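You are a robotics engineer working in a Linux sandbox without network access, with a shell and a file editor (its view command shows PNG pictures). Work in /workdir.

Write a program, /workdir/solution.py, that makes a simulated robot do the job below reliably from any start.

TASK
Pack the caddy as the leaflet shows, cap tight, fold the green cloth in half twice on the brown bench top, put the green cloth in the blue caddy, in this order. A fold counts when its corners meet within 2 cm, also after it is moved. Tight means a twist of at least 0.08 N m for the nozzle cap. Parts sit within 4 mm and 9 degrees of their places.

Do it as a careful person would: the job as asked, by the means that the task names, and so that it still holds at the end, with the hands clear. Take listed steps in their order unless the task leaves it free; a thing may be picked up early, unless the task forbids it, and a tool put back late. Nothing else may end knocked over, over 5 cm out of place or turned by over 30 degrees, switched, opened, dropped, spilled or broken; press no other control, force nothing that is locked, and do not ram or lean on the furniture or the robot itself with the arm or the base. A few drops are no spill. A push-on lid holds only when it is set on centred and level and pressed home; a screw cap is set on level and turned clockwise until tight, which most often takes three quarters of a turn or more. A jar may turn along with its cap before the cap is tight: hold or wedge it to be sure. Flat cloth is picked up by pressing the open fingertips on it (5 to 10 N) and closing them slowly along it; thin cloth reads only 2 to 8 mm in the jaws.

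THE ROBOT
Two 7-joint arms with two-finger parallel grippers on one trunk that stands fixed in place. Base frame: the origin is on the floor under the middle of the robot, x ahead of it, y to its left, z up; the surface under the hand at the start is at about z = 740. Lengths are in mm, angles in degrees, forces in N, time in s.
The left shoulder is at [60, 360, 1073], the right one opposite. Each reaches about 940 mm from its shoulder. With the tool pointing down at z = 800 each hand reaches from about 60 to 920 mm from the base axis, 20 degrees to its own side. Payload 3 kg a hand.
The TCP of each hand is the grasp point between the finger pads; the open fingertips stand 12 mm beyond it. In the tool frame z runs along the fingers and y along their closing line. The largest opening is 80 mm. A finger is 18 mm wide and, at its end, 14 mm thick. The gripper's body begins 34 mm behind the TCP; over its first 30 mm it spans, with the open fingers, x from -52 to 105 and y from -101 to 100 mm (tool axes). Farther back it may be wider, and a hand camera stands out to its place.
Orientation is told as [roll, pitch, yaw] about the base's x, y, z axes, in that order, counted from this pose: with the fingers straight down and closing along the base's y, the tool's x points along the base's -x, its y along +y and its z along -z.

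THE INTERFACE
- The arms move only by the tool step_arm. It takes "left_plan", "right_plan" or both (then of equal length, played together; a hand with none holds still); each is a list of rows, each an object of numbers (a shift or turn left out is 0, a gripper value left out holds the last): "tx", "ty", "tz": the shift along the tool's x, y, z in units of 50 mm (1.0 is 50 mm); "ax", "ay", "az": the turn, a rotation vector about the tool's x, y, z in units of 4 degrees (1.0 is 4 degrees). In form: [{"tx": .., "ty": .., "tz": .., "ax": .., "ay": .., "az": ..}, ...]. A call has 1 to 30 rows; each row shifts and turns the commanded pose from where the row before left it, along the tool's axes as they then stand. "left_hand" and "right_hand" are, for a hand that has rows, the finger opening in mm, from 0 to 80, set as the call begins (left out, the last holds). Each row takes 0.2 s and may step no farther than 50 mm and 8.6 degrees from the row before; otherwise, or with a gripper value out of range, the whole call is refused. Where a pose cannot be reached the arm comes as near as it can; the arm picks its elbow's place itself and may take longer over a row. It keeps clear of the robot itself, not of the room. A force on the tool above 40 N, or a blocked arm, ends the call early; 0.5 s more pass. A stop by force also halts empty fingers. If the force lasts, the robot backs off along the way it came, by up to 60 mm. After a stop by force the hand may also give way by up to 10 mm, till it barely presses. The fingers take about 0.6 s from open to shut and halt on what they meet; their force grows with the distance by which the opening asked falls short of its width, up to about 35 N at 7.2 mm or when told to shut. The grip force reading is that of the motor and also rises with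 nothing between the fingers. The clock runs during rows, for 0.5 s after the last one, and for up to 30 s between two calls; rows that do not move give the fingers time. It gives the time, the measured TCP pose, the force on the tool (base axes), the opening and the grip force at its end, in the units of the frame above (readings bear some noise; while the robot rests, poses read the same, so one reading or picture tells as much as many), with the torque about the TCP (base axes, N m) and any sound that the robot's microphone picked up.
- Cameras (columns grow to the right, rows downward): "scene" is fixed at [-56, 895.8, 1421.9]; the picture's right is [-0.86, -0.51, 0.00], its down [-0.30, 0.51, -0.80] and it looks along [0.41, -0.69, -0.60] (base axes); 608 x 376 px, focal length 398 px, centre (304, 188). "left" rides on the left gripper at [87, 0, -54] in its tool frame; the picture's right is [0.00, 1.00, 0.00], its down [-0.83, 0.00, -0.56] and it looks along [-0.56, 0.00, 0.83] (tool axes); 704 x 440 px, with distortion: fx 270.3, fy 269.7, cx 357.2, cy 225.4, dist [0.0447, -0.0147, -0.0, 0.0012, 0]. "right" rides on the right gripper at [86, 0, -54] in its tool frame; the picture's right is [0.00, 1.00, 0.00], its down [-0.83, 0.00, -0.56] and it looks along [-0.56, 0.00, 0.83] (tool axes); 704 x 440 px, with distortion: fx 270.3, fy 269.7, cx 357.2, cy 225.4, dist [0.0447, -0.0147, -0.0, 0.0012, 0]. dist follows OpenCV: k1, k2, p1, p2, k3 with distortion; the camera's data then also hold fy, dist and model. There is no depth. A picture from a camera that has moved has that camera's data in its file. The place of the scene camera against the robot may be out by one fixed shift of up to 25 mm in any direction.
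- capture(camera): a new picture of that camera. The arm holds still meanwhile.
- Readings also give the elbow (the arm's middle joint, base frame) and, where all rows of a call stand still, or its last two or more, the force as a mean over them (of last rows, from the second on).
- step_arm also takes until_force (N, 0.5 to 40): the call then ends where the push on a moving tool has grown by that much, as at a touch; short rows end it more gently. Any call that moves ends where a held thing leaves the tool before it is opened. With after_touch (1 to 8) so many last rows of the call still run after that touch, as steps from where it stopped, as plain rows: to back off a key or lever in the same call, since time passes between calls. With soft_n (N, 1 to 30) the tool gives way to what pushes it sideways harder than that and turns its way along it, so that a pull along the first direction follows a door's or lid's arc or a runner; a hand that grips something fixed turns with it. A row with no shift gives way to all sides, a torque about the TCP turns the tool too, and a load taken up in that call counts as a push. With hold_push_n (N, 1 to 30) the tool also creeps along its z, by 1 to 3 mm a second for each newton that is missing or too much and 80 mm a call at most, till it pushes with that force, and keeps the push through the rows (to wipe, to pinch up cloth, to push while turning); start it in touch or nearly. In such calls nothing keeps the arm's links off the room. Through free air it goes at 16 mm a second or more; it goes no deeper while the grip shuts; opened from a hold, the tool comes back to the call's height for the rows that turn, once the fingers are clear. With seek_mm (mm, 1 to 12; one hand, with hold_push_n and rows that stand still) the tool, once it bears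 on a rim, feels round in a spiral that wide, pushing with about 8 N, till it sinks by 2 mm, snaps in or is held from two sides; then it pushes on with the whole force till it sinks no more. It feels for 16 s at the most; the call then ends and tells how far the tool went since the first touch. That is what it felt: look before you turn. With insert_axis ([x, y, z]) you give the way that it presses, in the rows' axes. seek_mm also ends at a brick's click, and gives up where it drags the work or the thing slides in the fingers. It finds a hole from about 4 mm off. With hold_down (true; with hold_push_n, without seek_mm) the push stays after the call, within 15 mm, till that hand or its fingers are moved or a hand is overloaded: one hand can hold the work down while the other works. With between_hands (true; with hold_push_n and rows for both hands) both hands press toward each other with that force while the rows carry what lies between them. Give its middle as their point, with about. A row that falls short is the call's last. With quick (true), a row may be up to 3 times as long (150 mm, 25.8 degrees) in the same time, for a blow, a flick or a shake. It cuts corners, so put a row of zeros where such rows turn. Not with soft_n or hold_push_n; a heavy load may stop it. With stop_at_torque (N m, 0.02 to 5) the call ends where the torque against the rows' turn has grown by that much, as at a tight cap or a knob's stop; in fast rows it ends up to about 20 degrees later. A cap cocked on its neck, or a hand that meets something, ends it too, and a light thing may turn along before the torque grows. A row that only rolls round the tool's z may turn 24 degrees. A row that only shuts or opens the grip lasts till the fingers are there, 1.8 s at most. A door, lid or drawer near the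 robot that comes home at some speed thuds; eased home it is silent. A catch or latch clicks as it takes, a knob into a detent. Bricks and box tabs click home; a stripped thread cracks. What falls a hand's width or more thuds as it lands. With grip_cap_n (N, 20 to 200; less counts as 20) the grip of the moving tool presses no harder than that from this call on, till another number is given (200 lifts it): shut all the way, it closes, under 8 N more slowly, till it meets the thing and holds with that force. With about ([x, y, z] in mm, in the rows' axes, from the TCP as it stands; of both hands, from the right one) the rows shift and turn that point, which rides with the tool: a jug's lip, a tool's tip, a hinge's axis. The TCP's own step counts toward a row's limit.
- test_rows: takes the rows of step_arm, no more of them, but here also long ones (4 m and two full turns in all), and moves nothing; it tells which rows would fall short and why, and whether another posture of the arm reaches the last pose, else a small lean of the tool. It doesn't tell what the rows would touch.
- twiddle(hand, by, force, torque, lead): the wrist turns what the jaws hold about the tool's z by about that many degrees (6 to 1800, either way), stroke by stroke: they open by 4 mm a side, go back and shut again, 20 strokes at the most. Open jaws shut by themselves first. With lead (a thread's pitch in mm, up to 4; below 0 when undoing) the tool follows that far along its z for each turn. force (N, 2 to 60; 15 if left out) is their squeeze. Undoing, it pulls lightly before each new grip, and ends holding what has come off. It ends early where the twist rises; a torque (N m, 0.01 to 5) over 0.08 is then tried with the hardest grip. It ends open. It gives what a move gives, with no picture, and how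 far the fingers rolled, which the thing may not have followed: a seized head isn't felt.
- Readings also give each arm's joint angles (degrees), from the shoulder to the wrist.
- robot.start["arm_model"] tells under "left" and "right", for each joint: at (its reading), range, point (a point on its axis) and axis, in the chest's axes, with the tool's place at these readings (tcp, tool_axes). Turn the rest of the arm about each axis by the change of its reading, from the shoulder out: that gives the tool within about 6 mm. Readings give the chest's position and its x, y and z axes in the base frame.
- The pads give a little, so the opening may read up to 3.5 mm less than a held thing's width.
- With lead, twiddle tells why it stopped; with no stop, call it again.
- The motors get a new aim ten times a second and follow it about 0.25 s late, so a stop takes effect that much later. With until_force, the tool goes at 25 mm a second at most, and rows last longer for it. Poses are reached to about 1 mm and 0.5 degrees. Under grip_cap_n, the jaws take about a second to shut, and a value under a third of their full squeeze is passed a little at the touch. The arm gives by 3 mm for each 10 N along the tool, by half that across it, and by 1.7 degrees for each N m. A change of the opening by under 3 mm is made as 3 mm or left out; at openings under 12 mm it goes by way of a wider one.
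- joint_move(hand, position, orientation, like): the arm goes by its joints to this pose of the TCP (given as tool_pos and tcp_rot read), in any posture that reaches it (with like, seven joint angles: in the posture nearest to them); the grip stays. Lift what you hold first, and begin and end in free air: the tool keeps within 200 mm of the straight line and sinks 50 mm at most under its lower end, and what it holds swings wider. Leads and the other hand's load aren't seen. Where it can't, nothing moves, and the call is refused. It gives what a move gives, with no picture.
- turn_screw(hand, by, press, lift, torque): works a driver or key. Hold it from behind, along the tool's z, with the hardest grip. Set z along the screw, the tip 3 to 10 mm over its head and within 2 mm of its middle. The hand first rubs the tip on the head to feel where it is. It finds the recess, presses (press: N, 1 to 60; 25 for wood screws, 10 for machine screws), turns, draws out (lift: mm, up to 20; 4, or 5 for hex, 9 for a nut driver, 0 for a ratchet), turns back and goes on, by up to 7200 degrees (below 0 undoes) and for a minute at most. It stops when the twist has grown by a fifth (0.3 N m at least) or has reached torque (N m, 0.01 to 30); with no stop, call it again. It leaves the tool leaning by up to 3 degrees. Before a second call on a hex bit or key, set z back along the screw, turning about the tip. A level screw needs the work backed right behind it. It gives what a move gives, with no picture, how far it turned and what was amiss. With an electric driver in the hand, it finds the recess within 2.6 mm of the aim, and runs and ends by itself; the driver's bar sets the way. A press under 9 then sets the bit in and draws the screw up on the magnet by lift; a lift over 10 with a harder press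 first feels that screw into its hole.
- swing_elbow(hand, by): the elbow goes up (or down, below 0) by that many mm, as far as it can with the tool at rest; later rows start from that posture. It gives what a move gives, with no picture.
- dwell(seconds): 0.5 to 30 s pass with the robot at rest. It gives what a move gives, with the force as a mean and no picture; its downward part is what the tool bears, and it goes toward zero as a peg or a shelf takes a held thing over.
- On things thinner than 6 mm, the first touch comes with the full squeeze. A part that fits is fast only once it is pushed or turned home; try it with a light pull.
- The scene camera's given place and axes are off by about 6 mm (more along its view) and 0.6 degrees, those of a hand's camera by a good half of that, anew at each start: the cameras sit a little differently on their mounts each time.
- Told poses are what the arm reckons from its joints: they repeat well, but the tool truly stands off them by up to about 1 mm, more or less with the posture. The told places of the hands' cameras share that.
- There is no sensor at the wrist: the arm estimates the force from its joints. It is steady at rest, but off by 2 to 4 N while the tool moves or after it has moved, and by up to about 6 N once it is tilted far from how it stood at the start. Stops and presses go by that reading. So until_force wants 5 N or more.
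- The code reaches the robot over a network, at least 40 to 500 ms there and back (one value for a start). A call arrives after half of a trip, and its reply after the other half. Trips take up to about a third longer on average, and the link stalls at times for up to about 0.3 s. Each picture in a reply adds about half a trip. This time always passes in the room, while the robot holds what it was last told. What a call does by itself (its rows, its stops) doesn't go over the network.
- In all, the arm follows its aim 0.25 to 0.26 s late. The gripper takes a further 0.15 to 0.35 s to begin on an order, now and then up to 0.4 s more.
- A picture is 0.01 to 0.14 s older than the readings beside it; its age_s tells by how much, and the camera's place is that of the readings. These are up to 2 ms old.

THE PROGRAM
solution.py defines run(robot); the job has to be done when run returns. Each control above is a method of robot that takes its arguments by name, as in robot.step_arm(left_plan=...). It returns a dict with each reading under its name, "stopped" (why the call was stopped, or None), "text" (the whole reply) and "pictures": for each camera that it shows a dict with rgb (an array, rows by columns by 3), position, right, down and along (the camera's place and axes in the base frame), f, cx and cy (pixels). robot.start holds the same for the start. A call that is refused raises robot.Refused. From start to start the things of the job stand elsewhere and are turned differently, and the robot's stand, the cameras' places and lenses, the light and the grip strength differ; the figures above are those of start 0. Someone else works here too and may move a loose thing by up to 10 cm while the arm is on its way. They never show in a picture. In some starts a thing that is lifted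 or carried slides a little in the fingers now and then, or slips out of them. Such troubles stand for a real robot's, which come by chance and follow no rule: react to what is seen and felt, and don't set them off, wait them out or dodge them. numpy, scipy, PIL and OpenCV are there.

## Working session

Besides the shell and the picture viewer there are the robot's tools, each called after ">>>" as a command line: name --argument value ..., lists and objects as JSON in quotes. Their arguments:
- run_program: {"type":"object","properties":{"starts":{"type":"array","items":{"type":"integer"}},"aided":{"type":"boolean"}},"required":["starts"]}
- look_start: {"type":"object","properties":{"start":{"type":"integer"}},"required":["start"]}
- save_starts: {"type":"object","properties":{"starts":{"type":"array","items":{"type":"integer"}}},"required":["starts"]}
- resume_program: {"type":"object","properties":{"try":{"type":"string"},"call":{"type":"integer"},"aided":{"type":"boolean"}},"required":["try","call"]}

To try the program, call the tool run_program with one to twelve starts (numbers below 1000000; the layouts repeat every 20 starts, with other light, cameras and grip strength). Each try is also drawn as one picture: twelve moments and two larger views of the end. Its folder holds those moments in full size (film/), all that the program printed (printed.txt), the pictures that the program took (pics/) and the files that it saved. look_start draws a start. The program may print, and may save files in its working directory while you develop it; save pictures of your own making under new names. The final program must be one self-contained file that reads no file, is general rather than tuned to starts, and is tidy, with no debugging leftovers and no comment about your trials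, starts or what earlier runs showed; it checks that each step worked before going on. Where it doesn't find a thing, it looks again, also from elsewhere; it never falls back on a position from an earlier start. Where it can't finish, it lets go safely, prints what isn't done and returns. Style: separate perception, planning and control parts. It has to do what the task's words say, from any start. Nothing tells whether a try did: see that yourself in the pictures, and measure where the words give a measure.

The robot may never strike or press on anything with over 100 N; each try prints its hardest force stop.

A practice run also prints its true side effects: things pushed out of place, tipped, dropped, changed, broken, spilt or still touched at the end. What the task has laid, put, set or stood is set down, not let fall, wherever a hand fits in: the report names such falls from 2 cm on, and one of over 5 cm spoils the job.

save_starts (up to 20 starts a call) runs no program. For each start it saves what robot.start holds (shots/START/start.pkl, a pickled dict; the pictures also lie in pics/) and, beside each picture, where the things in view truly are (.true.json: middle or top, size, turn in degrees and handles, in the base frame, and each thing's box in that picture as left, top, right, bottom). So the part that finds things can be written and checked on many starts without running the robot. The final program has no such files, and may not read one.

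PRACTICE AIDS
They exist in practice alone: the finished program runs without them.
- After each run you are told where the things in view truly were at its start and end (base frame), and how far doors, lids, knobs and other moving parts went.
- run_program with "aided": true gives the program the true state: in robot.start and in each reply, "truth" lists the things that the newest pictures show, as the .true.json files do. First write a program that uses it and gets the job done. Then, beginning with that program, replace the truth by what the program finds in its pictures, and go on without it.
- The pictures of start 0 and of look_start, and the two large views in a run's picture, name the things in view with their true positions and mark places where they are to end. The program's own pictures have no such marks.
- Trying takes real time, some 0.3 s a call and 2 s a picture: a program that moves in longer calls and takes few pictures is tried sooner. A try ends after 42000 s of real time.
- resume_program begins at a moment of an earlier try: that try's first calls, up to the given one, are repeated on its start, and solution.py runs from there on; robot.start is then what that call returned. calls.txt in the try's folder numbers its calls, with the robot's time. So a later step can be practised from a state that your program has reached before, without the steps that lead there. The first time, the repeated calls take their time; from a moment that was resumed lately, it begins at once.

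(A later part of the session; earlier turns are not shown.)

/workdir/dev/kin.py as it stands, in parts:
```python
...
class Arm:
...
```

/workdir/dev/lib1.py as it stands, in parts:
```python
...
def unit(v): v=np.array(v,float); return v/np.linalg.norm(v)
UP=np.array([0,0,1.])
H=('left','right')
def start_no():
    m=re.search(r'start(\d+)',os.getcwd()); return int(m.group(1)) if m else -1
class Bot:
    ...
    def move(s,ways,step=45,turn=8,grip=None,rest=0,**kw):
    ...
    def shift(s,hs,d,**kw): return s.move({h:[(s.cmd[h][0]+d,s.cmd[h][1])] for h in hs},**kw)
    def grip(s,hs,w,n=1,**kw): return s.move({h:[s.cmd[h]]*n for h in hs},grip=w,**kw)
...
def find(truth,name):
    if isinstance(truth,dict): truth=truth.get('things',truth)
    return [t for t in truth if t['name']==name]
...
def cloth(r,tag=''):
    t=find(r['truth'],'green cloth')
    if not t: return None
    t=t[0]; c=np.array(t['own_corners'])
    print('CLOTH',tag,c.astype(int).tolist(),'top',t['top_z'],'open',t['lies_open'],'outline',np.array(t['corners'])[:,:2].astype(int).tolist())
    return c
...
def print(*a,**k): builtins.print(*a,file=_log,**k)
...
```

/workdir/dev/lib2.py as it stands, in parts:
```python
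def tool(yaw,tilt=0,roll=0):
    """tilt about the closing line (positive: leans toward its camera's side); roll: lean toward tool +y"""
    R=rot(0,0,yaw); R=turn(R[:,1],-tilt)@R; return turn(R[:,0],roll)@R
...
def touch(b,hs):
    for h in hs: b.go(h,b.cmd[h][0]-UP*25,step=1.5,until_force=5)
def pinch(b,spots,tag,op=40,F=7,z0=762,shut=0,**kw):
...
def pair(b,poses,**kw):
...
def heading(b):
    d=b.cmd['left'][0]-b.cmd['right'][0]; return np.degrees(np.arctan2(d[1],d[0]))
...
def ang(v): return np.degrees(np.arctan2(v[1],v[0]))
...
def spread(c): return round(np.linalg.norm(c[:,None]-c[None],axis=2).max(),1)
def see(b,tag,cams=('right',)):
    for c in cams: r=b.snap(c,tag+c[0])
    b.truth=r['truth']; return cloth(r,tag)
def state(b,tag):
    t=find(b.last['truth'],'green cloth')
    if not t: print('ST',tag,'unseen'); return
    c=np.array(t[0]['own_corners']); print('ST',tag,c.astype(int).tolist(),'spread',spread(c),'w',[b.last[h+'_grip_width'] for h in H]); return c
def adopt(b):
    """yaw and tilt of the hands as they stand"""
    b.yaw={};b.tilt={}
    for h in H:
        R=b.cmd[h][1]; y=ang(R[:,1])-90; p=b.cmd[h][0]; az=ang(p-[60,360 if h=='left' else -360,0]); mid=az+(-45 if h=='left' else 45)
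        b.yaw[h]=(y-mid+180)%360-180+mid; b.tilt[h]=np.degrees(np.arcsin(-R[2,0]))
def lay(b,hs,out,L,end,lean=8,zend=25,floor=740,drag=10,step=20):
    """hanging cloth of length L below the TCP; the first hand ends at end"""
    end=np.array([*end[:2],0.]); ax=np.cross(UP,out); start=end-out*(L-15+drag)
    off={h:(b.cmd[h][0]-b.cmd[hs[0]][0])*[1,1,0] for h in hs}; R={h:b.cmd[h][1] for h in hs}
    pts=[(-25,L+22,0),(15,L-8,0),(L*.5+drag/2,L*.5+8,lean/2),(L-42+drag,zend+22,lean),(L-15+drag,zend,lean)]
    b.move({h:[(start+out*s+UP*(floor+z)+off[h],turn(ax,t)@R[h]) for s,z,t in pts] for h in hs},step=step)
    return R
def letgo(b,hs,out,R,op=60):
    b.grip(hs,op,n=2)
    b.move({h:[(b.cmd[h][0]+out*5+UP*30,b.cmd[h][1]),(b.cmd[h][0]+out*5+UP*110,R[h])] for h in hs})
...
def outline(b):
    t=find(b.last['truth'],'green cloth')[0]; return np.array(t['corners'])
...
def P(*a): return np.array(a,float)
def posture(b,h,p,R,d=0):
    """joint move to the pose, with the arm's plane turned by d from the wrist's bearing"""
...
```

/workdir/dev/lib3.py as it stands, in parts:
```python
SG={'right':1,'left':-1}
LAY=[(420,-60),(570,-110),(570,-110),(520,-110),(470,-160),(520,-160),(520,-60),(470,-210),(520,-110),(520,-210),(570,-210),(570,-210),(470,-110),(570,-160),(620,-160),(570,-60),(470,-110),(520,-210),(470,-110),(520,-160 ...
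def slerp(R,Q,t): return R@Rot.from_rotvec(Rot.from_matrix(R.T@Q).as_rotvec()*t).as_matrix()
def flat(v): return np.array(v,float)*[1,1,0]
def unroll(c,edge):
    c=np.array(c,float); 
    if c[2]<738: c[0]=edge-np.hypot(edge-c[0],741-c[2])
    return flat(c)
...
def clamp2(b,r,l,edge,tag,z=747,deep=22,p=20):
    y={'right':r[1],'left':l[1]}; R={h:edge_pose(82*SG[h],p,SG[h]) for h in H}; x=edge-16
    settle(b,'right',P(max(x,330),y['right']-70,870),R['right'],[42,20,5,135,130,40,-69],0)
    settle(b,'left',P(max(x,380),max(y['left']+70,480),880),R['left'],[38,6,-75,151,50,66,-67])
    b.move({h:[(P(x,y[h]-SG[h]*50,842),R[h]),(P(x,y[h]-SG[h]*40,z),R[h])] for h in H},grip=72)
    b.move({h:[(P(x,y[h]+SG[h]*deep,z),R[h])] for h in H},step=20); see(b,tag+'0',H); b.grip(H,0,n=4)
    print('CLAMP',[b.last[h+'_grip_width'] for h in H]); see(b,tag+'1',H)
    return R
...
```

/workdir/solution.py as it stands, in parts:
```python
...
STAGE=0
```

View /workdir/dev/v.png

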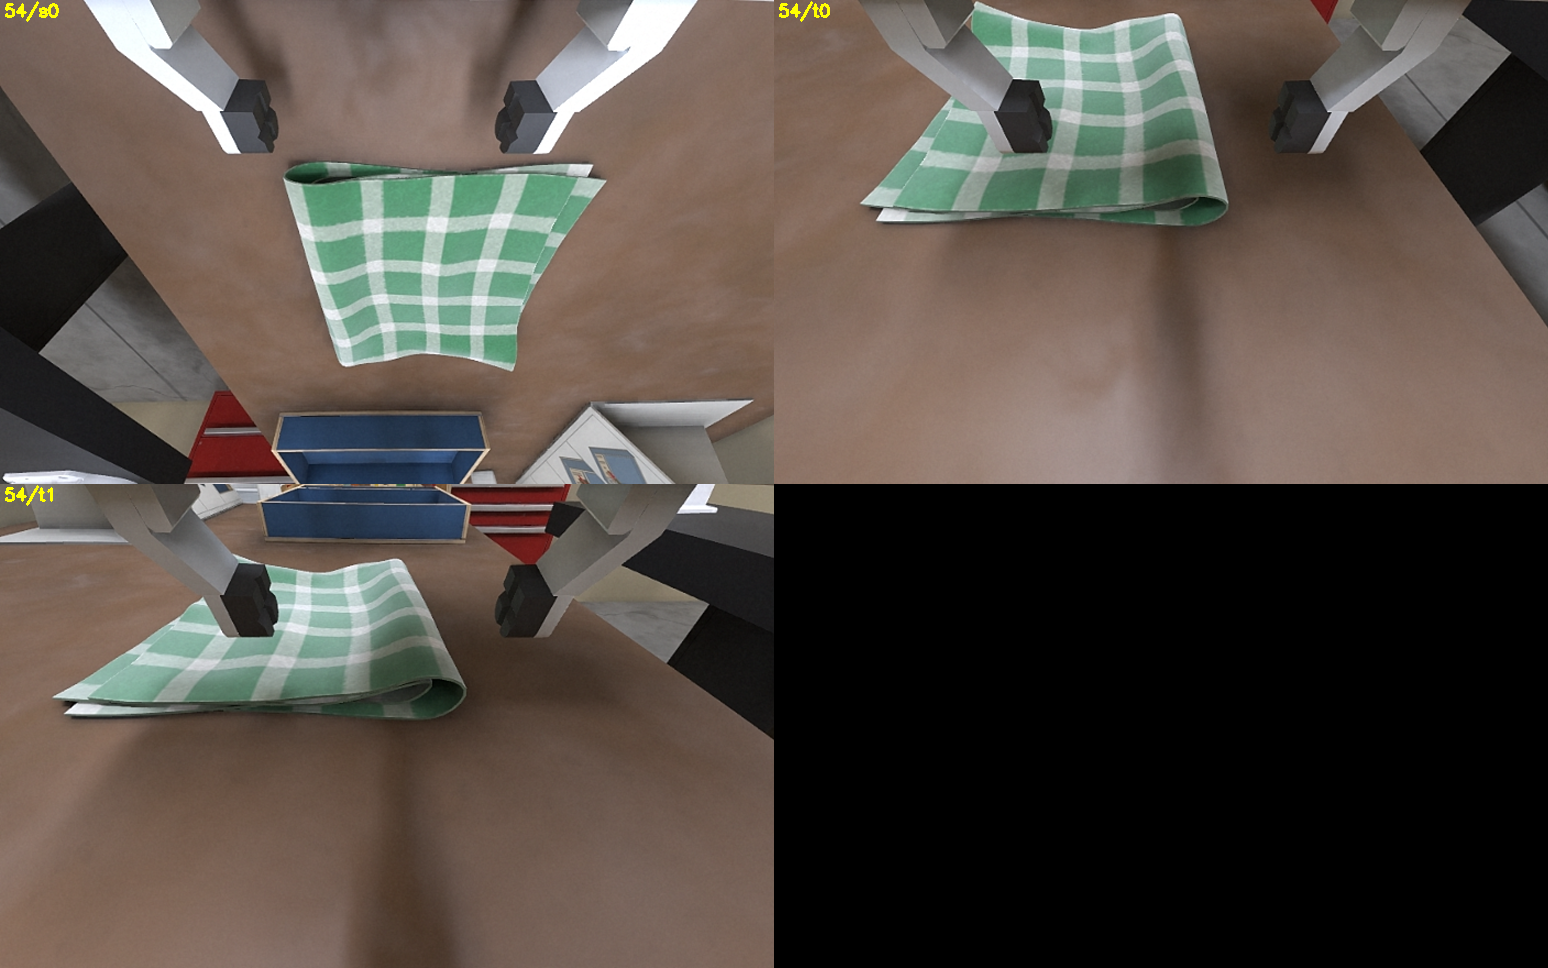

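```bash
cd /workdir
cat > dev/e25.py <<'E'
SH={'left':P(60,360,0),'right':P(60,-360,0)}
def park(b,h): posture(b,h,P(480,560,1000) if h=='left' else P(480,-120,1000),tool(0))
def spin(b,s,e,T,y0,over=0):
    h='left' if min(np.linalg.norm(flat(v)-SH['left']) for v in (s,e))>=420 else 'right'
    o='left' if h=='right' else 'right'
    if b.cmd[o][0][2]<990: park(b,o)
    mid=ang(s-SH[h])+(-45 if h=='left' else 45); y0=(y0+T/2-mid+90)%180-90+mid-T/2
    posture(b,h,P(s[0],s[1],820),tool(y0),-15 if h=='right' else 0)
    b.move({h:[(P(s[0],s[1],764),tool(y0))]},grip=76)
    touch(b,[h]); z=b.cmd[h][0][2]; m=P(min(s[0],e[0]+55),e[1],0); To=T+np.sign(T)*over
    b.move({h:[b.cmd[h]]*2+[(P(*(s+(m-s)*k/6)[:2],z),tool(y0+To*k/6)) for k in range(1,7)]+[(P(e[0],e[1],z),tool(y0+T))]},step=14,hold_push_n=6)
    b.shift([h],UP*110); return h
def fold(b,R,getfar,tag,back,rise):
    R1={h:tool(-90*SG[h],-45) for h in H}; p0={h:b.cmd[h][0] for h in H}
    b.move({h:[(p0[h]+[dx,-SG[h]*5*k,dz],slerp(R[h],R1[h],k)) for dx,dz,k in [(0,rise,0),(25,rise+8,.5),(55,115,1),(85,110,1)]] for h in H},step=20)
    see(b,tag+'0',['left']); far,u=getfar()
    p0={h:b.cmd[h][0] for h in H}; inw=np.cross(u,UP); th=ang(u)-90; W=p0['left'][1]-p0['right'][1]
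    p1={h:far-u*(15+W*(h=='right'))-inw*back+UP*765 for h in H}; R1={h:tool(-90*SG[h]+th,-45) for h in H}
    b.move({h:[(flat(p0[h]+(p1[h]-p0[h])*s)+UP*(p1[h][2]+(p0[h][2]-p1[h][2])*z),R1[h]) for s,z in [(.3,.75),(.7,.27),(1,0)]] for h in H},step=20,rest=1)
    see(b,tag+'1',['left']); b.grip(H,18,n=2); state(b,'open')
    b.move({h:[(b.cmd[h][0]+inw*55,R1[h]),(b.cmd[h][0]+inw*60+UP*30,R1[h]),(b.cmd[h][0]+UP*110,R1[h])] for h in H},step=15)
    return see(b,tag+'3',['left'])
def run(robot):
    b=Bot(robot); adopt(b); n=start_no()//20; b.arm={h:Arm(robot.start,h) for h in H}
    cx,cy=LAY[start_no()%20]
    edge=cx-175; ymin=455 if edge<270 else 345 if edge<320 else 260; yl=max(cy+440,ymin)
    own=lambda: np.array(find(b.last['truth'],'green cloth')[0]['own_corners'])
    near=lambda g: unroll(outline(b)[np.argmin(np.linalg.norm(flat(outline(b))-g,axis=1))],edge)
    if STAGE<1:
        A,B,C,D=cloth(robot.start)
        o=(A+B+C+D)/4; u=unit(A+D-B-C); th=ang(u); hw=np.linalg.norm(A+D-B-C)/4; S=20; o=o+np.cross(UP,u)*[0,3,6][n%3]
        pinch(b,{'right':(o-u*(hw-S),th),'left':(o+u*(hw-S),th)},'a0',50,8)
        yk=cy+200; xa=max(590,edge+285); p=b.cmd['right'][0]; a=heading(b); L=202
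        pair(b,[([p[0],p[1],740+L+25],a),([xa-232,yk+20,740+L+25],90)],step=30,rest=2)
        out=P(1,0,0); R=lay(b,H[::-1],out,L,[xa-10,yk+20]); letgo(b,H,out,R)
        A,B,C,D=see(b,'a2'); print('FOLD1',B-C,A-D)
    if STAGE<2:
        A,B,C,D=map(flat,own()); u=unit(A+D-B-C); s=(A+B+C+D)/4+np.cross(u,UP)*100; T=-ang(u); off=25 if edge<270 else 0
        h=spin(b,s-u*off,P(edge-28+160-off,yl-100,0),T,ang(u)-90*(n%2),5); see(b,'b',[h])
    if STAGE<3:
        A,B,C,D=own(); K=unroll((B+C)/2,edge); E=near(K-[0,198,0]); print('EDGE',E-[edge,0,0],K-[edge,yl,0],flat(A+D)/2-K)
        def far():
            A,B,C,D=own(); K2=flat(A+D)/2; E2=near(K2-[0,198,0]); print('far',K2,E2); return K2,unit(K2-E2)
        R=clamp2(b,E,K,edge,'c'); c=fold(b,R,far,'d',[40,50,32][n%3],[85,110][n%2]); print('FOLD2',spread(c),(c-c[3])[:,:2].round().tolist())
    if spread(own())>30: return
    if STAGE<4:
        K=flat(own().mean(0)); N=near(K-[160,0,0]); u=unit(K-N); W=np.linalg.norm(K-N); inw=np.cross(u,UP); s=(K+N)/2+inw*100
        h=spin(b,s,P(edge-28+100,max(cy+400,ymin)-W/2,0),90-ang(u),ang(u),3); see(b,'e',[h])
    K=unroll(own().mean(0),edge); N=near(K-[0,160,0]); print('EDGE',N-[edge,0,0],K-[edge,yl,0],'spread',spread(own()))
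    R=clamp2(b,N,K,edge,'f',z=749); print('spread',spread(own()))
    W=b.cmd['left'][0][1]-b.cmd['right'][0][1]+8; L=190
    R1={'right':tool(-90,-45),'left':tool(90,-45)}; R2={'right':tool(-90,-32),'left':tool(90,-45)}; p0={h:b.cmd[h][0] for h in H}
    b.move({h:[(p0[h]+[dx,-SG[h]*4*k,dz],slerp(R[h],R1[h],k)) for dx,dz,k in [(0,82,0),(30,110,.5),(70,160,1),(110,245,1)]] for h in H},step=22)
    yr=cy+47-W/2
    way=lambda pts:{h:[(P(cx+x,yr+W*(h=='left'),z),R2[h]) for x,z in pts] for h in H}
    b.move(way([(95,782+L+25)]),step=25,rest=2); see(b,'g0',['scene','left'])
    b.move(way([(108,746+L+15),(85,746+L-10),(25,860),(-30,802),(-55,778)]),step=20,rest=1)
    see(b,'g1',['left']); b.grip(['right'],18,n=2); b.grip(['left'],18,n=2)
    b.move(way([(-95,778),(-100,810),(-40,900)]),step=15)
    c=see(b,'g2',['left']); print('FINAL',spread(c),(c-[cx,cy+35,0]).tolist())
E
(cat dev/lib1.py dev/kin.py dev/lib2.py dev/lib3.py dev/e25.py; echo STAGE=0) > solution.py
```

```text
(no output)
```

>>> run_program --starts '[5,25,55,67,92,114]' --aided true

```text
start 5: the program ran to its end; ended at 56 s after 20 calls; force stops 1, the hardest at 40 N; side effects: none; picture: runs/030_start5/film.png
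truly, at the start (base frame, mm): square bottle middle [686.0, -365.0, 795.0], turned -167.0 degrees; round brush middle [553.0, -370.0, 808.0], turned -90.0 degrees; flat pencil middle [507.0, -370.0, 806.0], turned -90.0 degrees; clamp pad middle [735.0, -253.0, 770.0], turned 56.0 degrees; clamp pad middle [360.0, -320.0, 770.0], turned -119.0 degrees; nozzle cap middle [609.0, -365.0, 755.0], turned -21.0 degrees; green cloth middle [602.0, 249.0, 741.0], its own corners [[359.0, 354.0, 741.0], [446.0, 45.0, 741.0], [835.0, 148.0, 741.0], [748.0, 458.0, 741.0]], 100% lying open; brown bench top top [695.0, 35.0, 740.0], turned -90.0 degrees; blue caddy top [520.0, -125.0, 746.0], turned -90.0 degrees; blue caddy middle [520.0, -160.0, 761.0], turned -90.0 degrees; green rib middle [471.0, -472.0, 761.0], turned -90.0 degrees; black rib middle [466.0, -509.0, 761.0], turned -90.0 degrees; red rib middle [477.0, -546.0, 761.0], turned -90.0 degrees; blue rib middle [469.0, -583.0, 761.0], turned -90.0 degrees; tip block middle [663.0, -490.0, 760.0], turned -90.0 degrees; white rib middle [464.0, -620.0, 761.0], turned -90.0 degrees
truly, at the end (base frame, mm): square bottle middle [686.0, -365.0, 795.0], turned -167.0 degrees; round brush middle [553.0, -370.0, 808.0], turned -90.0 degrees; flat pencil middle [507.0, -370.0, 806.0], turned -90.0 degrees; clamp pad middle [735.0, -253.0, 770.0], turned 56.0 degrees; clamp pad middle [360.0, -320.0, 770.0], turned -119.0 degrees; nozzle cap middle [609.0, -365.0, 755.0], turned -21.0 degrees; green cloth middle [475.0, 186.0, 741.0], its own corners [[641.0, 284.0, 743.0], [323.0, 283.0, 731.0], [323.0, 279.0, 723.0], [636.0, 278.0, 741.0]], 53% lying open; brown bench top top [695.0, 35.0, 740.0], turned -90.0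 degrees; blue caddy top [520.0, -125.0, 746.0], turned -90.0 degrees; iron weight middle [455.0, 575.0, 770.0], turned -90.0 degrees; blue caddy middle [520.0, -160.0, 761.0], turned -90.0 degrees; star knob middle [555.0, 580.0, 750.0], turned -90.0 degrees; star knob middle [555.0, 655.0, 750.0], turned -90.0 degrees; upright c-clamp middle [670.0, 548.0, 793.0], turned -90.0 degrees; clamp screw middle [687.0, 548.0, 831.0], turned -90.0 degrees

start 25: the program ran to its end; ended at 52 s after 20 calls; force stops 1, the hardest at 40 N; side effects: none; picture: runs/030_start25/film.png
truly, at the start (base frame, mm): square bottle middle [686.0, -365.0, 795.0], turned -167.0 degrees; round brush middle [553.0, -370.0, 808.0], turned -90.0 degrees; flat pencil middle [507.0, -370.0, 806.0], turned -90.0 degrees; clamp pad middle [735.0, -254.0, 770.0], turned 56.0 degrees; clamp pad middle [360.0, -321.0, 770.0], turned -119.0 degrees; nozzle cap middle [609.0, -365.0, 755.0], turned -21.0 degrees; green cloth middle [602.0, 249.0, 741.0], its own corners [[360.0, 354.0, 741.0], [446.0, 44.0, 741.0], [835.0, 148.0, 741.0], [748.0, 458.0, 741.0]], 100% lying open; brown bench top top [695.0, 35.0, 740.0], turned -90.0 degrees; blue caddy top [520.0, -125.0, 746.0], turned -90.0 degrees; blue caddy middle [520.0, -160.0, 761.0], turned -90.0 degrees; green rib middle [471.0, -472.0, 761.0], turned -90.0 degrees; black rib middle [466.0, -509.0, 761.0], turned -90.0 degrees; tip block middle [662.0, -491.0, 760.0], turned -90.0 degrees; red rib middle [476.0, -546.0, 761.0], turned -90.0 degrees; blue rib middle [469.0, -583.0, 761.0], turned -90.0 degrees; root block middle [678.0, -565.0, 757.0], turned -90.0 degrees
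truly, at the end (base frame, mm): square bottle middle [686.0, -365.0, 795.0], turned -167.0 degrees; round brush middle [553.0, -370.0, 808.0], turned -90.0 degrees; flat pencil middle [507.0, -370.0, 806.0], turned -90.0 degrees; clamp pad middle [735.0, -254.0, 770.0], turned 56.0 degrees; clamp pad middle [360.0, -321.0, 770.0], turned -119.0 degrees; nozzle cap middle [609.0, -365.0, 755.0], turned -21.0 degrees; green cloth middle [475.0, 184.0, 741.0], its own corners [[641.0, 283.0, 743.0], [321.0, 281.0, 734.0], [326.0, 275.0, 716.0], [635.0, 278.0, 741.0]], 53% lying open; brown bench top top [695.0, 35.0, 740.0], turned -90.0 degrees; blue caddy top [520.0, -125.0, 746.0], turned -90.0 degrees; iron weight middle [455.0, 575.0, 770.0], turned -90.0 degrees; blue caddy middle [520.0, -160.0, 761.0], turned -90.0 degrees; star knob middle [555.0, 580.0, 750.0], turned -90.0 degrees; star knob middle [555.0, 655.0, 750.0], turned -90.0 degrees; upright c-clamp middle [671.0, 548.0, 793.0], turned -90.0 degrees; clamp screw middle [687.0, 548.0, 831.0], turned -90.0 degrees

start 55: the program ran to its end; ended at 23 s after 7 calls; force stops 0; side effects: wk cloth is still touched; picture: runs/030_start55/film.png
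truly, at the start (base frame, mm): square bottle middle [729.0, -273.0, 795.0], turned 113.0 degrees; round brush middle [603.0, -270.0, 808.0], turned -90.0 degrees; flat pencil middle [557.0, -270.0, 806.0], turned -90.0 degrees; clamp pad middle [422.0, -254.0, 770.0], turned -122.0 degrees; clamp pad middle [461.0, -320.0, 770.0], turned -52.0 degrees; nozzle cap middle [793.0, -132.0, 755.0], turned 25.0 degrees; green cloth middle [622.0, 318.0, 741.0], its own corners [[439.0, 509.0, 741.0], [398.0, 190.0, 741.0], [797.0, 135.0, 741.0], [838.0, 454.0, 741.0]], 100% lying open; brown bench top top [745.0, 135.0, 740.0], turned -90.0 degrees; blue caddy top [570.0, -25.0, 746.0], turned -90.0 degrees; green rib middle [521.0, -372.0, 761.0], turned -90.0 degrees; tip block middle [713.0, -390.0, 760.0], turned -90.0 degrees; black rib middle [516.0, -409.0, 761.0], turned -90.0 degrees; red rib middle [527.0, -446.0, 761.0], turned -90.0 degrees; blue caddy middle [570.0, -60.0, 761.0], turned -90.0 degrees; root block middle [728.0, -465.0, 757.0], turned -90.0 degrees; blue rib middle [519.0, -483.0, 761.0], turned -90.0 degrees
truly, at the end (base frame, mm): square bottle middle [729.0, -273.0, 795.0], turned 113.0 degrees; round brush middle [603.0, -270.0, 808.0], turned -90.0 degrees; flat pencil middle [557.0, -270.0, 806.0], turned -90.0 degrees; clamp pad middle [461.0, -320.0, 770.0], turned -52.0 degrees; nozzle cap middle [793.0, -132.0, 755.0], turned 25.0 degrees; green cloth middle [575.0, 297.0, 746.0], its own corners [[481.0, 464.0, 743.0], [479.0, 143.0, 742.0], [485.0, 137.0, 741.0], [487.0, 459.0, 741.0]], 46% lying open; brown bench top top [745.0, 135.0, 740.0], turned -90.0 degrees; blue caddy top [570.0, -25.0, 746.0], turned -90.0 degrees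; upright c-clamp middle [720.0, 648.0, 793.0], turned -90.0 degrees; clamp screw middle [737.0, 648.0, 831.0], turned -90.0 degrees; star knob middle [605.0, 680.0, 750.0], turned -90.0 degrees; blue caddy middle [570.0, -60.0, 761.0], turned -90.0 degrees; iron weight middle [505.0, 675.0, 770.0], turned -90.0 degrees; upright c-clamp middle [720.0, 723.0, 793.0], turned -90.0 degrees; clamp screw middle [737.0, 723.0, 831.0], turned -90.0 degrees; star knob middle [605.0, 755.0, 750.0], turned -90.0 degrees

start 67: the program ran to its end; ended at 116 s after 51 calls; force stops 0; side effects: wk cloth is still touched; picture: runs/030_start67/film.png
truly, at the start (base frame, mm): square bottle middle [681.0, -424.0, 795.0], turned -179.0 degrees; round brush middle [503.0, -420.0, 808.0], turned -90.0 degrees; flat pencil middle [457.0, -420.0, 806.0], turned -90.0 degrees; clamp pad middle [312.0, -386.0, 770.0], turned -76.0 degrees; clamp pad middle [664.0, -269.0, 770.0], turned 138.0 degrees; nozzle cap middle [662.0, -332.0, 755.0], turned -161.0 degrees; green cloth middle [566.0, 160.0, 741.0], its own corners [[352.0, 316.0, 741.0], [369.0, -5.0, 741.0], [771.0, 11.0, 741.0], [755.0, 332.0, 741.0]], 100% lying open; brown bench top top [645.0, -15.0, 740.0], turned -90.0 degrees; blue caddy top [470.0, -175.0, 746.0], turned -90.0 degrees; blue caddy middle [470.0, -210.0, 761.0], turned -90.0 degrees; green rib middle [421.0, -522.0, 761.0], turned -90.0 degrees; tip block middle [613.0, -540.0, 760.0], turned -90.0 degrees; black rib middle [416.0, -559.0, 761.0], turned -90.0 degrees; leaflet middle [850.0, -230.0, 873.0], turned -89.0 degrees; red rib middle [427.0, -596.0, 761.0], turned -90.0 degrees
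truly, at the end (base frame, mm): square bottle middle [681.0, -424.0, 795.0], turned -179.0 degrees; round brush middle [503.0, -420.0, 808.0], turned -90.0 degrees; flat pencil middle [457.0, -420.0, 806.0], turned -90.0 degrees; clamp pad middle [312.0, -386.0, 770.0], turned -76.0 degrees; clamp pad middle [664.0, -269.0, 770.0], turned 138.0 degrees; nozzle cap middle [662.0, -332.0, 755.0], turned -161.0 degrees; green cloth middle [447.0, 115.0, 915.0], its own corners [[440.0, 184.0, 1017.0], [453.0, 171.0, 1008.0], [454.0, 167.0, 1004.0], [441.0, 184.0, 1011.0]], 7% lying open; brown bench top top [645.0, -15.0, 740.0], turned -90.0 degrees; blue caddy top [470.0, -175.0, 746.0], turned -90.0 degrees; blue caddy middle [470.0, -210.0, 761.0], turned -90.0 degrees; iron weight middle [405.0, 525.0, 770.0], turned -90.0 degrees

start 92: the program ran to its end; ended at 50 s after 20 calls; force stops 1, the hardest at 40 N; side effects: none; picture: runs/030_start92/film.png
truly, at the start (base frame, mm): square bottle middle [652.0, -299.0, 795.0], turned 121.0 degrees; round brush middle [503.0, -320.0, 808.0], turned -90.0 degrees; flat pencil middle [457.0, -320.0, 806.0], turned -90.0 degrees; clamp pad middle [412.0, -320.0, 775.0], turned -90.0 degrees; clamp pad middle [367.0, -320.0, 775.0], turned -90.0 degrees; nozzle cap middle [657.0, -206.0, 755.0], turned -156.0 degrees; green cloth middle [537.0, 325.0, 741.0], its own corners [[354.0, 515.0, 741.0], [314.0, 196.0, 741.0], [713.0, 142.0, 741.0], [752.0, 461.0, 741.0]], 100% lying open; brown bench top top [645.0, 85.0, 740.0], turned -90.0 degrees; blue caddy top [470.0, -75.0, 746.0], turned -90.0 degrees; tip block middle [612.0, -441.0, 760.0], turned -90.0 degrees; green rib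 middle [421.0, -422.0, 761.0], turned -90.0 degrees; black rib middle [416.0, -459.0, 761.0], turned -90.0 degrees; red rib middle [426.0, -496.0, 761.0], turned -90.0 degrees; root block middle [628.0, -515.0, 757.0], turned -90.0 degrees; blue caddy middle [470.0, -110.0, 761.0], turned -90.0 degrees; blue rib middle [419.0, -533.0, 761.0], turned -90.0 degrees
truly, at the end (base frame, mm): square bottle middle [652.0, -299.0, 795.0], turned 121.0 degrees; nozzle cap middle [657.0, -206.0, 755.0], turned -156.0 degrees; green cloth middle [424.0, 249.0, 740.0], its own corners [[589.0, 350.0, 743.0], [271.0, 346.0, 730.0], [279.0, 340.0, 714.0], [584.0, 343.0, 741.0]], 51% lying open; brown bench top top [645.0, 85.0, 740.0], turned -90.0 degrees; blue caddy top [470.0, -75.0, 746.0], turned -90.0 degrees; iron weight middle [405.0, 625.0, 770.0], turned -90.0 degrees; blue caddy middle [470.0, -110.0, 761.0], turned -90.0 degrees; star knob middle [505.0, 630.0, 750.0], turned -90.0 degrees; star knob middle [505.0, 705.0, 750.0], turned -90.0 degrees; upright c-clamp middle [621.0, 598.0, 793.0], turned -90.0 degrees; clamp screw middle [637.0, 598.0, 831.0], turned -90.0 degrees; upright c-clamp middle [621.0, 673.0, 793.0], turned -90.0 degrees

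start 114: the program ran to its end; ended at 26 s after 7 calls; force stops 0; side effects: wk cloth is still touched; picture: runs/030_start114/film.png
truly, at the start (base frame, mm): square bottle middle [821.0, -322.0, 795.0], turned -71.0 degrees; round brush middle [653.0, -370.0, 808.0], turned -90.0 degrees; flat pencil middle [607.0, -370.0, 806.0], turned -90.0 degrees; clamp pad middle [641.0, -408.0, 770.0], turned 3.0 degrees; clamp pad middle [469.0, -349.0, 770.0], turned 117.0 degrees; nozzle cap middle [748.0, -378.0, 755.0], turned -21.0 degrees; green cloth middle [668.0, 198.0, 741.0], its own corners [[478.0, 382.0, 741.0], [449.0, 62.0, 741.0], [850.0, 22.0, 741.0], [879.0, 342.0, 741.0]], 100% lying open; brown bench top top [795.0, 35.0, 740.0], turned -90.0 degrees; blue caddy top [620.0, -125.0, 746.0], turned -90.0 degrees; white rib middle [564.0, -620.0, 761.0], turned -90.0 degrees; yellow rib middle [574.0, -657.0, 761.0], turned -90.0 degrees; blue rib middle [569.0, -583.0, 761.0], turned -90.0 degrees; main spar middle [495.0, -900.0, 758.0], turned -90.0 degrees; red rib middle [577.0, -546.0, 761.0], turned -90.0 degrees; black rib middle [566.0, -509.0, 761.0], turned -90.0 degrees; hinge spar middle [539.0, -900.0, 758.0], turned -90.0 degrees
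truly, at the end (base frame, mm): square bottle middle [821.0, -322.0, 795.0], turned -71.0 degrees; round brush middle [653.0, -370.0, 808.0], turned -90.0 degrees; flat pencil middle [607.0, -370.0, 806.0], turned -90.0 degrees; clamp pad middle [641.0, -408.0, 770.0], turned 3.0 degrees; clamp pad middle [469.0, -349.0, 770.0], turned 117.0 degrees; nozzle cap middle [748.0, -378.0, 755.0], turned -21.0 degrees; green cloth middle [632.0, 199.0, 744.0], its own corners [[537.0, 367.0, 743.0], [533.0, 45.0, 743.0], [538.0, 40.0, 741.0], [542.0, 362.0, 741.0]], 50% lying open; brown bench top top [795.0, 35.0, 740.0], turned -90.0 degrees; blue caddy top [620.0, -125.0, 746.0], turned -90.0 degrees; upright c-clamp middle [770.0, 548.0, 793.0], turned -90.0 degrees; clamp screw middle [787.0, 548.0, 831.0], turned -90.0 degrees; star knob middle [655.0, 580.0, 750.0], turned -90.0 degrees; blue caddy middle [620.0, -160.0, 761.0], turned -90.0 degrees; upright c-clamp middle [770.0, 623.0, 793.0], turned -90.0 degrees; iron weight middle [555.0, 575.0, 770.0], turned -90.0 degrees; clamp screw middle [787.0, 623.0, 831.0], turned -90.0 degrees
```

```bash
cd /workdir; for d in runs/030_*; do echo $d; grep -E "FOLD|EDGE|CLAMP|TXT|^spread|FINAL|CLOTH (d0|d1|f1|g1) |40 N" $d/log.txt | sed 's/ top.*//' | cut -c1-200; done
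```

```text
runs/030_start114
   TXT ['right hand out of reach, approached as far as the arm can: row 18 (row 18: the arm is stretched; short by 9.0 mm and 0.0 degrees)']
runs/030_start25
FOLD1 [-5.  5.  2.] [-5.  6.  2.]
EDGE [-29.1  80.    0. ] [-26.8  -2.    0. ] [319.8   2.5   0. ]
   STOP stopped in row 7 (right hand): the force on the tool passed its limit at 40 N (the readings are from after the stop); the commanded pose is now the me
runs/030_start5
FOLD1 [-4.  5.  2.] [-8.  6.  2.]
EDGE [-29.7  83.    0. ] [-26.1   1.    0. ] [319.6   0.    0. ]
   STOP stopped in row 7 (left hand): the force on the tool passed its limit at 40 N (the readings are from after the stop); the commanded pose is now the mea
runs/030_start55
   TXT ['right hand out of reach, approached as far as the arm can: row 17 (row 17: the arm is stretched; short by 18.0 mm and 0.0 degrees)']
runs/030_start67
FOLD1 [-3.  4.  2.] [-6.  5.  2.]
EDGE [-31.1 147.    0. ] [-26.   -0.5   0. ] [320.5   1.5   0. ]
CLAMP [2.8, 2.8]
CLOTH d0 [[539, 358, 743], [364, 334, 871], [363, 330, 875], [534, 351, 741]]
CLOTH d1 [[552, 356, 743], [497, 346, 781], [496, 342, 785], [546, 350, 741]]
FOLD2 29.4 [[6.0, 6.0], [-18.0, 4.0], [-23.0, 3.0], [0.0, 0.0]]
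EDGE [-26. 191.   0.] [-25.1   0.    0. ] spread 32.4
CLAMP [5.0, 5.0]
CLOTH f1 [[265, 355, 754], [269, 333, 755], [271, 328, 753], [271, 350, 753]]
spread 27.7
   TXT ['right hand out of reach, approached as far as the arm can: row 7 (row 7: joint 5, 6 at its end (1 is at the shoulder); short by 9.0 mm and 1.0 degrees)']
runs/030_start92
FOLD1 [-5.  5.  1.] [-7.  5.  2.]
EDGE [-29. 145.   0.] [-27.6  -2.    0. ] [319.1   3.5   0. ]
   STOP stopped in row 7 (right hand): the force on the tool passed its limit at 40 N (the readings are from after the stop); the commanded pose is now the me
```

```bash
cd /workdir; for s in 5 25 92; do tail -8 runs/030_start$s/log.txt | sed -E 's/\([0-9]+\)//' | cut -c1-190; echo; done; grep -E "^t " runs/030_start67/log.txt | sed -E 's/\([0-9]+\)//; s/e \[.*F/F/' | awk '$2>44' | cut -c1-150;  python3 - <<'E'
import cv2,glob,numpy as np
ims=[cv2.imread(sorted(glob.glob(f'/workdir/runs/030_start{s}/film/*'))[-1]) for s in (5,25,92,67)]
cv2.imwrite('/workdir/dev/v.png',np.vstack([np.hstack(ims[:2]),np.hstack(ims[2:])]))
E
```

```text
EDGE [-29.7  83.    0. ] [-26.1   1.    0. ] [319.6   0.    0. ]
like [ 36   9   6 155 136  58 -80]
t 49.9  r [329.6, 12.6, 870.0] [69.8, 0.2, -7.8] e [-0.4 -0.4  0. ] F [-3.3, -2.0, 2.0] w 60.5 0.2 q [ 34  10   8 155 135  58 -79]
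like [ 13  32 -59 139  62 104 -84]
t 54.1  l [380.2, 479.5, 879.7] [-69.9, 0.1, 8.2] e [ 0.2 -0.5 -0.3] F [-2.1, -2.9, 2.7] w 76.3 0.0 q [ 10  29 -56 139  61 102 -83]
t 56.3  l [327.8, 321.9, 762.4] [-70.3, 0.3, 7.4] e [-1.2  0.9 15.4] F [-3.1, -2.7, 3.4] w 72.4 0.0 q [ 18  40 -38 153  85  93 -98]
t 56.3  r [330.2, 42.9, 760.9] [70.3, 0.0, -8.0] e [ 1.2 -0.1 13.9] F [-2.0, -1.8, 1.1] w 72.4 0.1 q [ 37  33   6 144 140  66 -91]
   STOP stopped in row 7 (left hand): the force on the tool passed its limit at 40 N (the readings are from after the stop); the commanded pose is now the mea

EDGE [-29.1  80.    0. ] [-26.8  -2.    0. ] [319.8   2.5   0. ]
like [ 36   9   6 156 135  58 -80]
t 46.0  r [330.2, 9.7, 870.2] [69.9, 0.2, -7.9] e [ 0.2 -0.3  0.2] F [-0.2, 0.6, -0.5] w 59.7 0.1 q [ 34   9   8 156 135  58 -79]
like [ 13  32 -59 139  62 104 -84]
t 50.0  l [380.3, 480.1, 880.0] [-70.1, 0.2, 7.9] e [0.3 0.1 0. ] F [1.8, -1.5, -0.6] w 75.7 0.0 q [ 10  29 -55 139  60 102 -83]
t 52.2  l [328.1, 317.2, 753.4] [-69.9, 0.1, 7.5] e [-0.9 -0.8  6.4] F [1.6, -1.6, -1.0] w 71.6 0.0 q [ 18  41 -37 153  87  93 -99]
t 52.2  r [328.3, 40.3, 753.8] [70.2, -0.4, -7.9] e [-0.7  0.3  6.8] F [0.2, 1.3, 0.3] w 71.8 0.0 q [ 36  35   7 144 140  66 -92]
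   STOP stopped in row 7 (right hand): the force on the tool passed its limit at 40 N (the readings are from after the stop); the commanded pose is now the me

EDGE [-29. 145.   0.] [-27.6  -2.    0. ] [319.1   3.5   0. ]
like [ 45  14   5 147 142  54 -79]
t 45.7  r [329.8, 74.9, 870.3] [69.9, 0.2, -7.9] e [-0.2 -0.1  0.3] F [-1.3, -0.9, 0.8] w 75.8 0.0 q [ 46  14   4 147 142  54 -78]
like [ 13  32 -59 139  62 104 -84]
t 48.2  l [380.3, 480.2, 879.9] [-69.7, -0.1, 8.0] e [ 0.3  0.2 -0.1] F [-2.2, 0.6, -0.9] w 59.9 0.0 q [ 10  29 -56 139  60 102 -83]
t 50.4  l [278.4, 382.3, 755.4] [-70.8, 0.0, 7.7] e [-0.6 -0.7  8.4] F [-0.7, 1.0, -2.8] w 71.8 0.0 q [   6   44  -39  152   73   94 -106]
t 50.4  r [279.2, 104.5, 754.6] [70.2, -0.1, -7.9] e [ 0.2 -0.5  7.6] F [0.6, 0.4, 0.4] w 71.8 0.1 q [ 50  35   6 141 153  65 -92]
   STOP stopped in row 7 (right hand): the force on the tool passed its limit at 40 N (the readings are from after the stop); the commanded pose is now the me

t 44.3  r [426.5, 244.8, 860.6] [0.1, -0.1, 90.1] F [1.0, -1.4, -2.4] w 75.6 0.1 q [ 56  42   3  88  -3  50 -30]
t 49.0  r [330.0, 76.8, 869.6] [69.9, -0.1, -8.0] F [1.6, -1.4, -0.1] w 75.6 0.1 q [ 46  14   5 147 143  54 -79]
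t 51.7  l [380.1, 480.3, 880.0] [-70.1, 0.1, 8.1] F [-2.5, -0.1, -2.4] w 59.9 0.0 q [ 10  29 -56 139  60 102 -83]
t 53.9  l [278.3, 383.6, 746.4] [-70.1, -0.2, 8.1] F [-3.4, -0.2, 0.9] w 72.0 0.0 q [   6   46  -39  151   75   94 -107]
t 53.9  r [278.2, 107.2, 747.3] [70.0, -0.1, -8.0] F [1.9, -2.1, 1.3] w 71.7 0.0 q [ 50  37   7 140 154  65 -92]
t 55.5  l [278.5, 322.8, 746.6] [-70.0, -0.1, 8.1] F [-3.5, -0.9, -0.9] w 72.0 0.1 q [  12   42  -34  157   84   90 -106]
t 55.5  r [278.3, 169.6, 747.5] [69.9, -0.1, -8.0] F [0.4, -2.6, 0.3] w 71.7 0.0 q [ 53  40   9 130 158  58 -91]
t 58.9  l [278.4, 323.1, 746.6] [-69.9, -0.1, 8.1] F [-2.9, -1.1, -1.0] w 2.8 20.2 q [  12   42  -34  157   84   90 -106]
t 58.9  r [278.3, 169.4, 748.0] [70.0, -0.1, -8.0] F [2.2, -0.6, 2.8] w 2.8 19.5 q [ 53  40   9 130 157  58 -92]
t 64.6  l [363.0, 324.7, 855.6] [-0.2, 45.3, 89.9] F [-0.8, -12.8, -1.0] w 2.8 19.9 q [-19  -3   8 163  62  52  24]
t 64.6  r [363.4, 168.2, 858.8] [0.2, 45.9, -89.9] F [1.4, 11.1, -0.3] w 2.8 20.7 q [ 15  38  49 116 116   1  22]
t 68.0  l [495.8, 336.4, 765.9] [-0.1, 45.3, 88.1] F [-2.6, -10.7, 2.5] w 2.8 19.9 q [-18  28   8 136  61  48  23]
t 68.0  r [489.9, 180.5, 766.2] [0.1, 45.0, -91.7] F [1.9, 8.6, 3.4] w 2.8 20.2 q [ 18  56  39 100  76   3  51]
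t 71.7  l [496.6, 334.4, 767.3] [-0.3, 45.0, 88.0] F [-0.4, -1.4, -0.4] w 17.9 0.0 q [-17  28   8 136  61  47  23]
t 71.7  r [490.5, 182.7, 767.3] [0.1, 45.0, -91.7] F [1.1, -0.6, 2.9] w 17.6 0.0 q [ 19  56  39 100  76   4  51]
t 75.3  l [495.6, 340.1, 874.4] [-0.1, 44.7, 88.0] F [-0.5, -1.5, -2.6] w 17.9 0.1 q [-17  10   6 141  54  56  35]
t 75.3  r [492.2, 176.9, 873.1] [-0.5, 44.1, -92.3] F [1.6, -1.4, -0.6] w 17.9 0.0 q [ 23  37  31 109  69  12  71]
t 78.3  l [479.6, 559.9, 999.7] [-0.1, -0.1, -0.3] F [-0.8, -0.1, -2.6] w 17.9 0.1 q [ 23 -13 -48 140 -12  50 -16]
t 81.4  r [451.2, 260.9, 820.2] [0.0, 0.2, -5.3] F [1.9, -1.7, 2.1] w 17.9 0.0 q [ 44  53  19  78 -19  52  73]
t 83.0  r [451.2, 261.4, 764.1] [0.1, -0.3, -5.3] F [1.5, -1.7, 0.9] w 75.9 0.0 q [ 45  59  17  76 -20  48  73]
t 85.3  r [451.4, 261.5, 756.6] [0.1, -0.3, -5.3] F [2.0, -0.9, 1.8] w 75.6 0.1 q [ 45  60  17  75 -20  48  73]
t 90.9  r [368.3, 267.5, 756.1] [0.0, 0.0, 89.9] F [5.0, -2.0, 4.9] w 75.6 0.0 q [ 38  58  31  86 -37  47  -6]
t 92.2  r [367.2, 266.7, 862.9] [0.0, 0.0, 89.9] F [1.5, -0.6, -0.2] w 75.9 0.0 q [ 35  47  36  90 -32  54  -8]
t 97.8  r [329.8, 120.9, 869.8] [70.0, 0.0, -8.0] F [1.3, -1.8, -0.1] w 75.9 0.1 q [ 48  18   6 140 146  50 -79]
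t 100.5  l [380.1, 480.3, 879.7] [-70.0, 0.1, 8.2] F [-2.3, -1.0, -0.6] w 17.9 0.1 q [ 10  29 -56 139  61 102 -83]
t 102.8  l [278.2, 384.6, 749.4] [-70.1, -0.2, 7.9] F [-3.5, -0.9, -0.1] w 72.0 0.0 q [   6   46  -39  151   74   94 -106]
t 102.8  r [278.8, 151.0, 748.9] [70.0, -0.1, -8.0] F [2.8, -1.7, -1.2] w 71.7 0.2 q [ 55  38   6 133 157  61 -90]
t 104.4  l [278.4, 323.3, 748.7] [-70.0, -0.1, 8.0] F [-2.5, 0.8, -0.7] w 72.0 0.0 q [  12   42  -34  157   83   90 -106]
t 104.4  r [278.4, 213.1, 748.7] [70.0, 0.0, -7.9] F [2.7, -1.4, 0.6] w 71.7 0.1 q [ 57  43   7 122 160  54 -89]
t 107.7  l [278.3, 322.8, 749.5] [-70.3, -0.3, 8.0] F [-2.1, -2.9, 1.4] w 5.0 19.8 q [  12   42  -34  157   83   91 -106]
t 107.7  r [278.6, 213.4, 749.5] [70.1, -0.1, -7.9] F [3.3, -0.6, 0.8] w 5.0 20.2 q [ 57  43   7 122 160  54 -90]
t 113.6  l [386.8, 322.5, 993.2] [0.2, 45.5, 90.0] F [-0.7, -15.1, -1.4] w 4.5 20.0 q [ 12 -28 -27 161  38  60  56]
t 113.6  r [387.2, 213.4, 994.1] [0.0, 45.8, -90.1] F [0.7, 13.1, -1.9] w 4.5 20.3 q [  6  51  72  93 134 -29  -6]
t 115.7  l [451.9, 166.6, 995.1] [0.0, 45.2, 90.0] F [-1.9, -7.3, -0.2] w 4.5 20.0 q [ 31 -14 -17 151  60  47  60]
t 115.7  r [449.5, 58.7, 997.9] [0.4, 40.7, -90.0] F [0.7, 4.7, 1.5] w 4.5 19.6 q [-17  43  71 102 164 -32 -41]
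```

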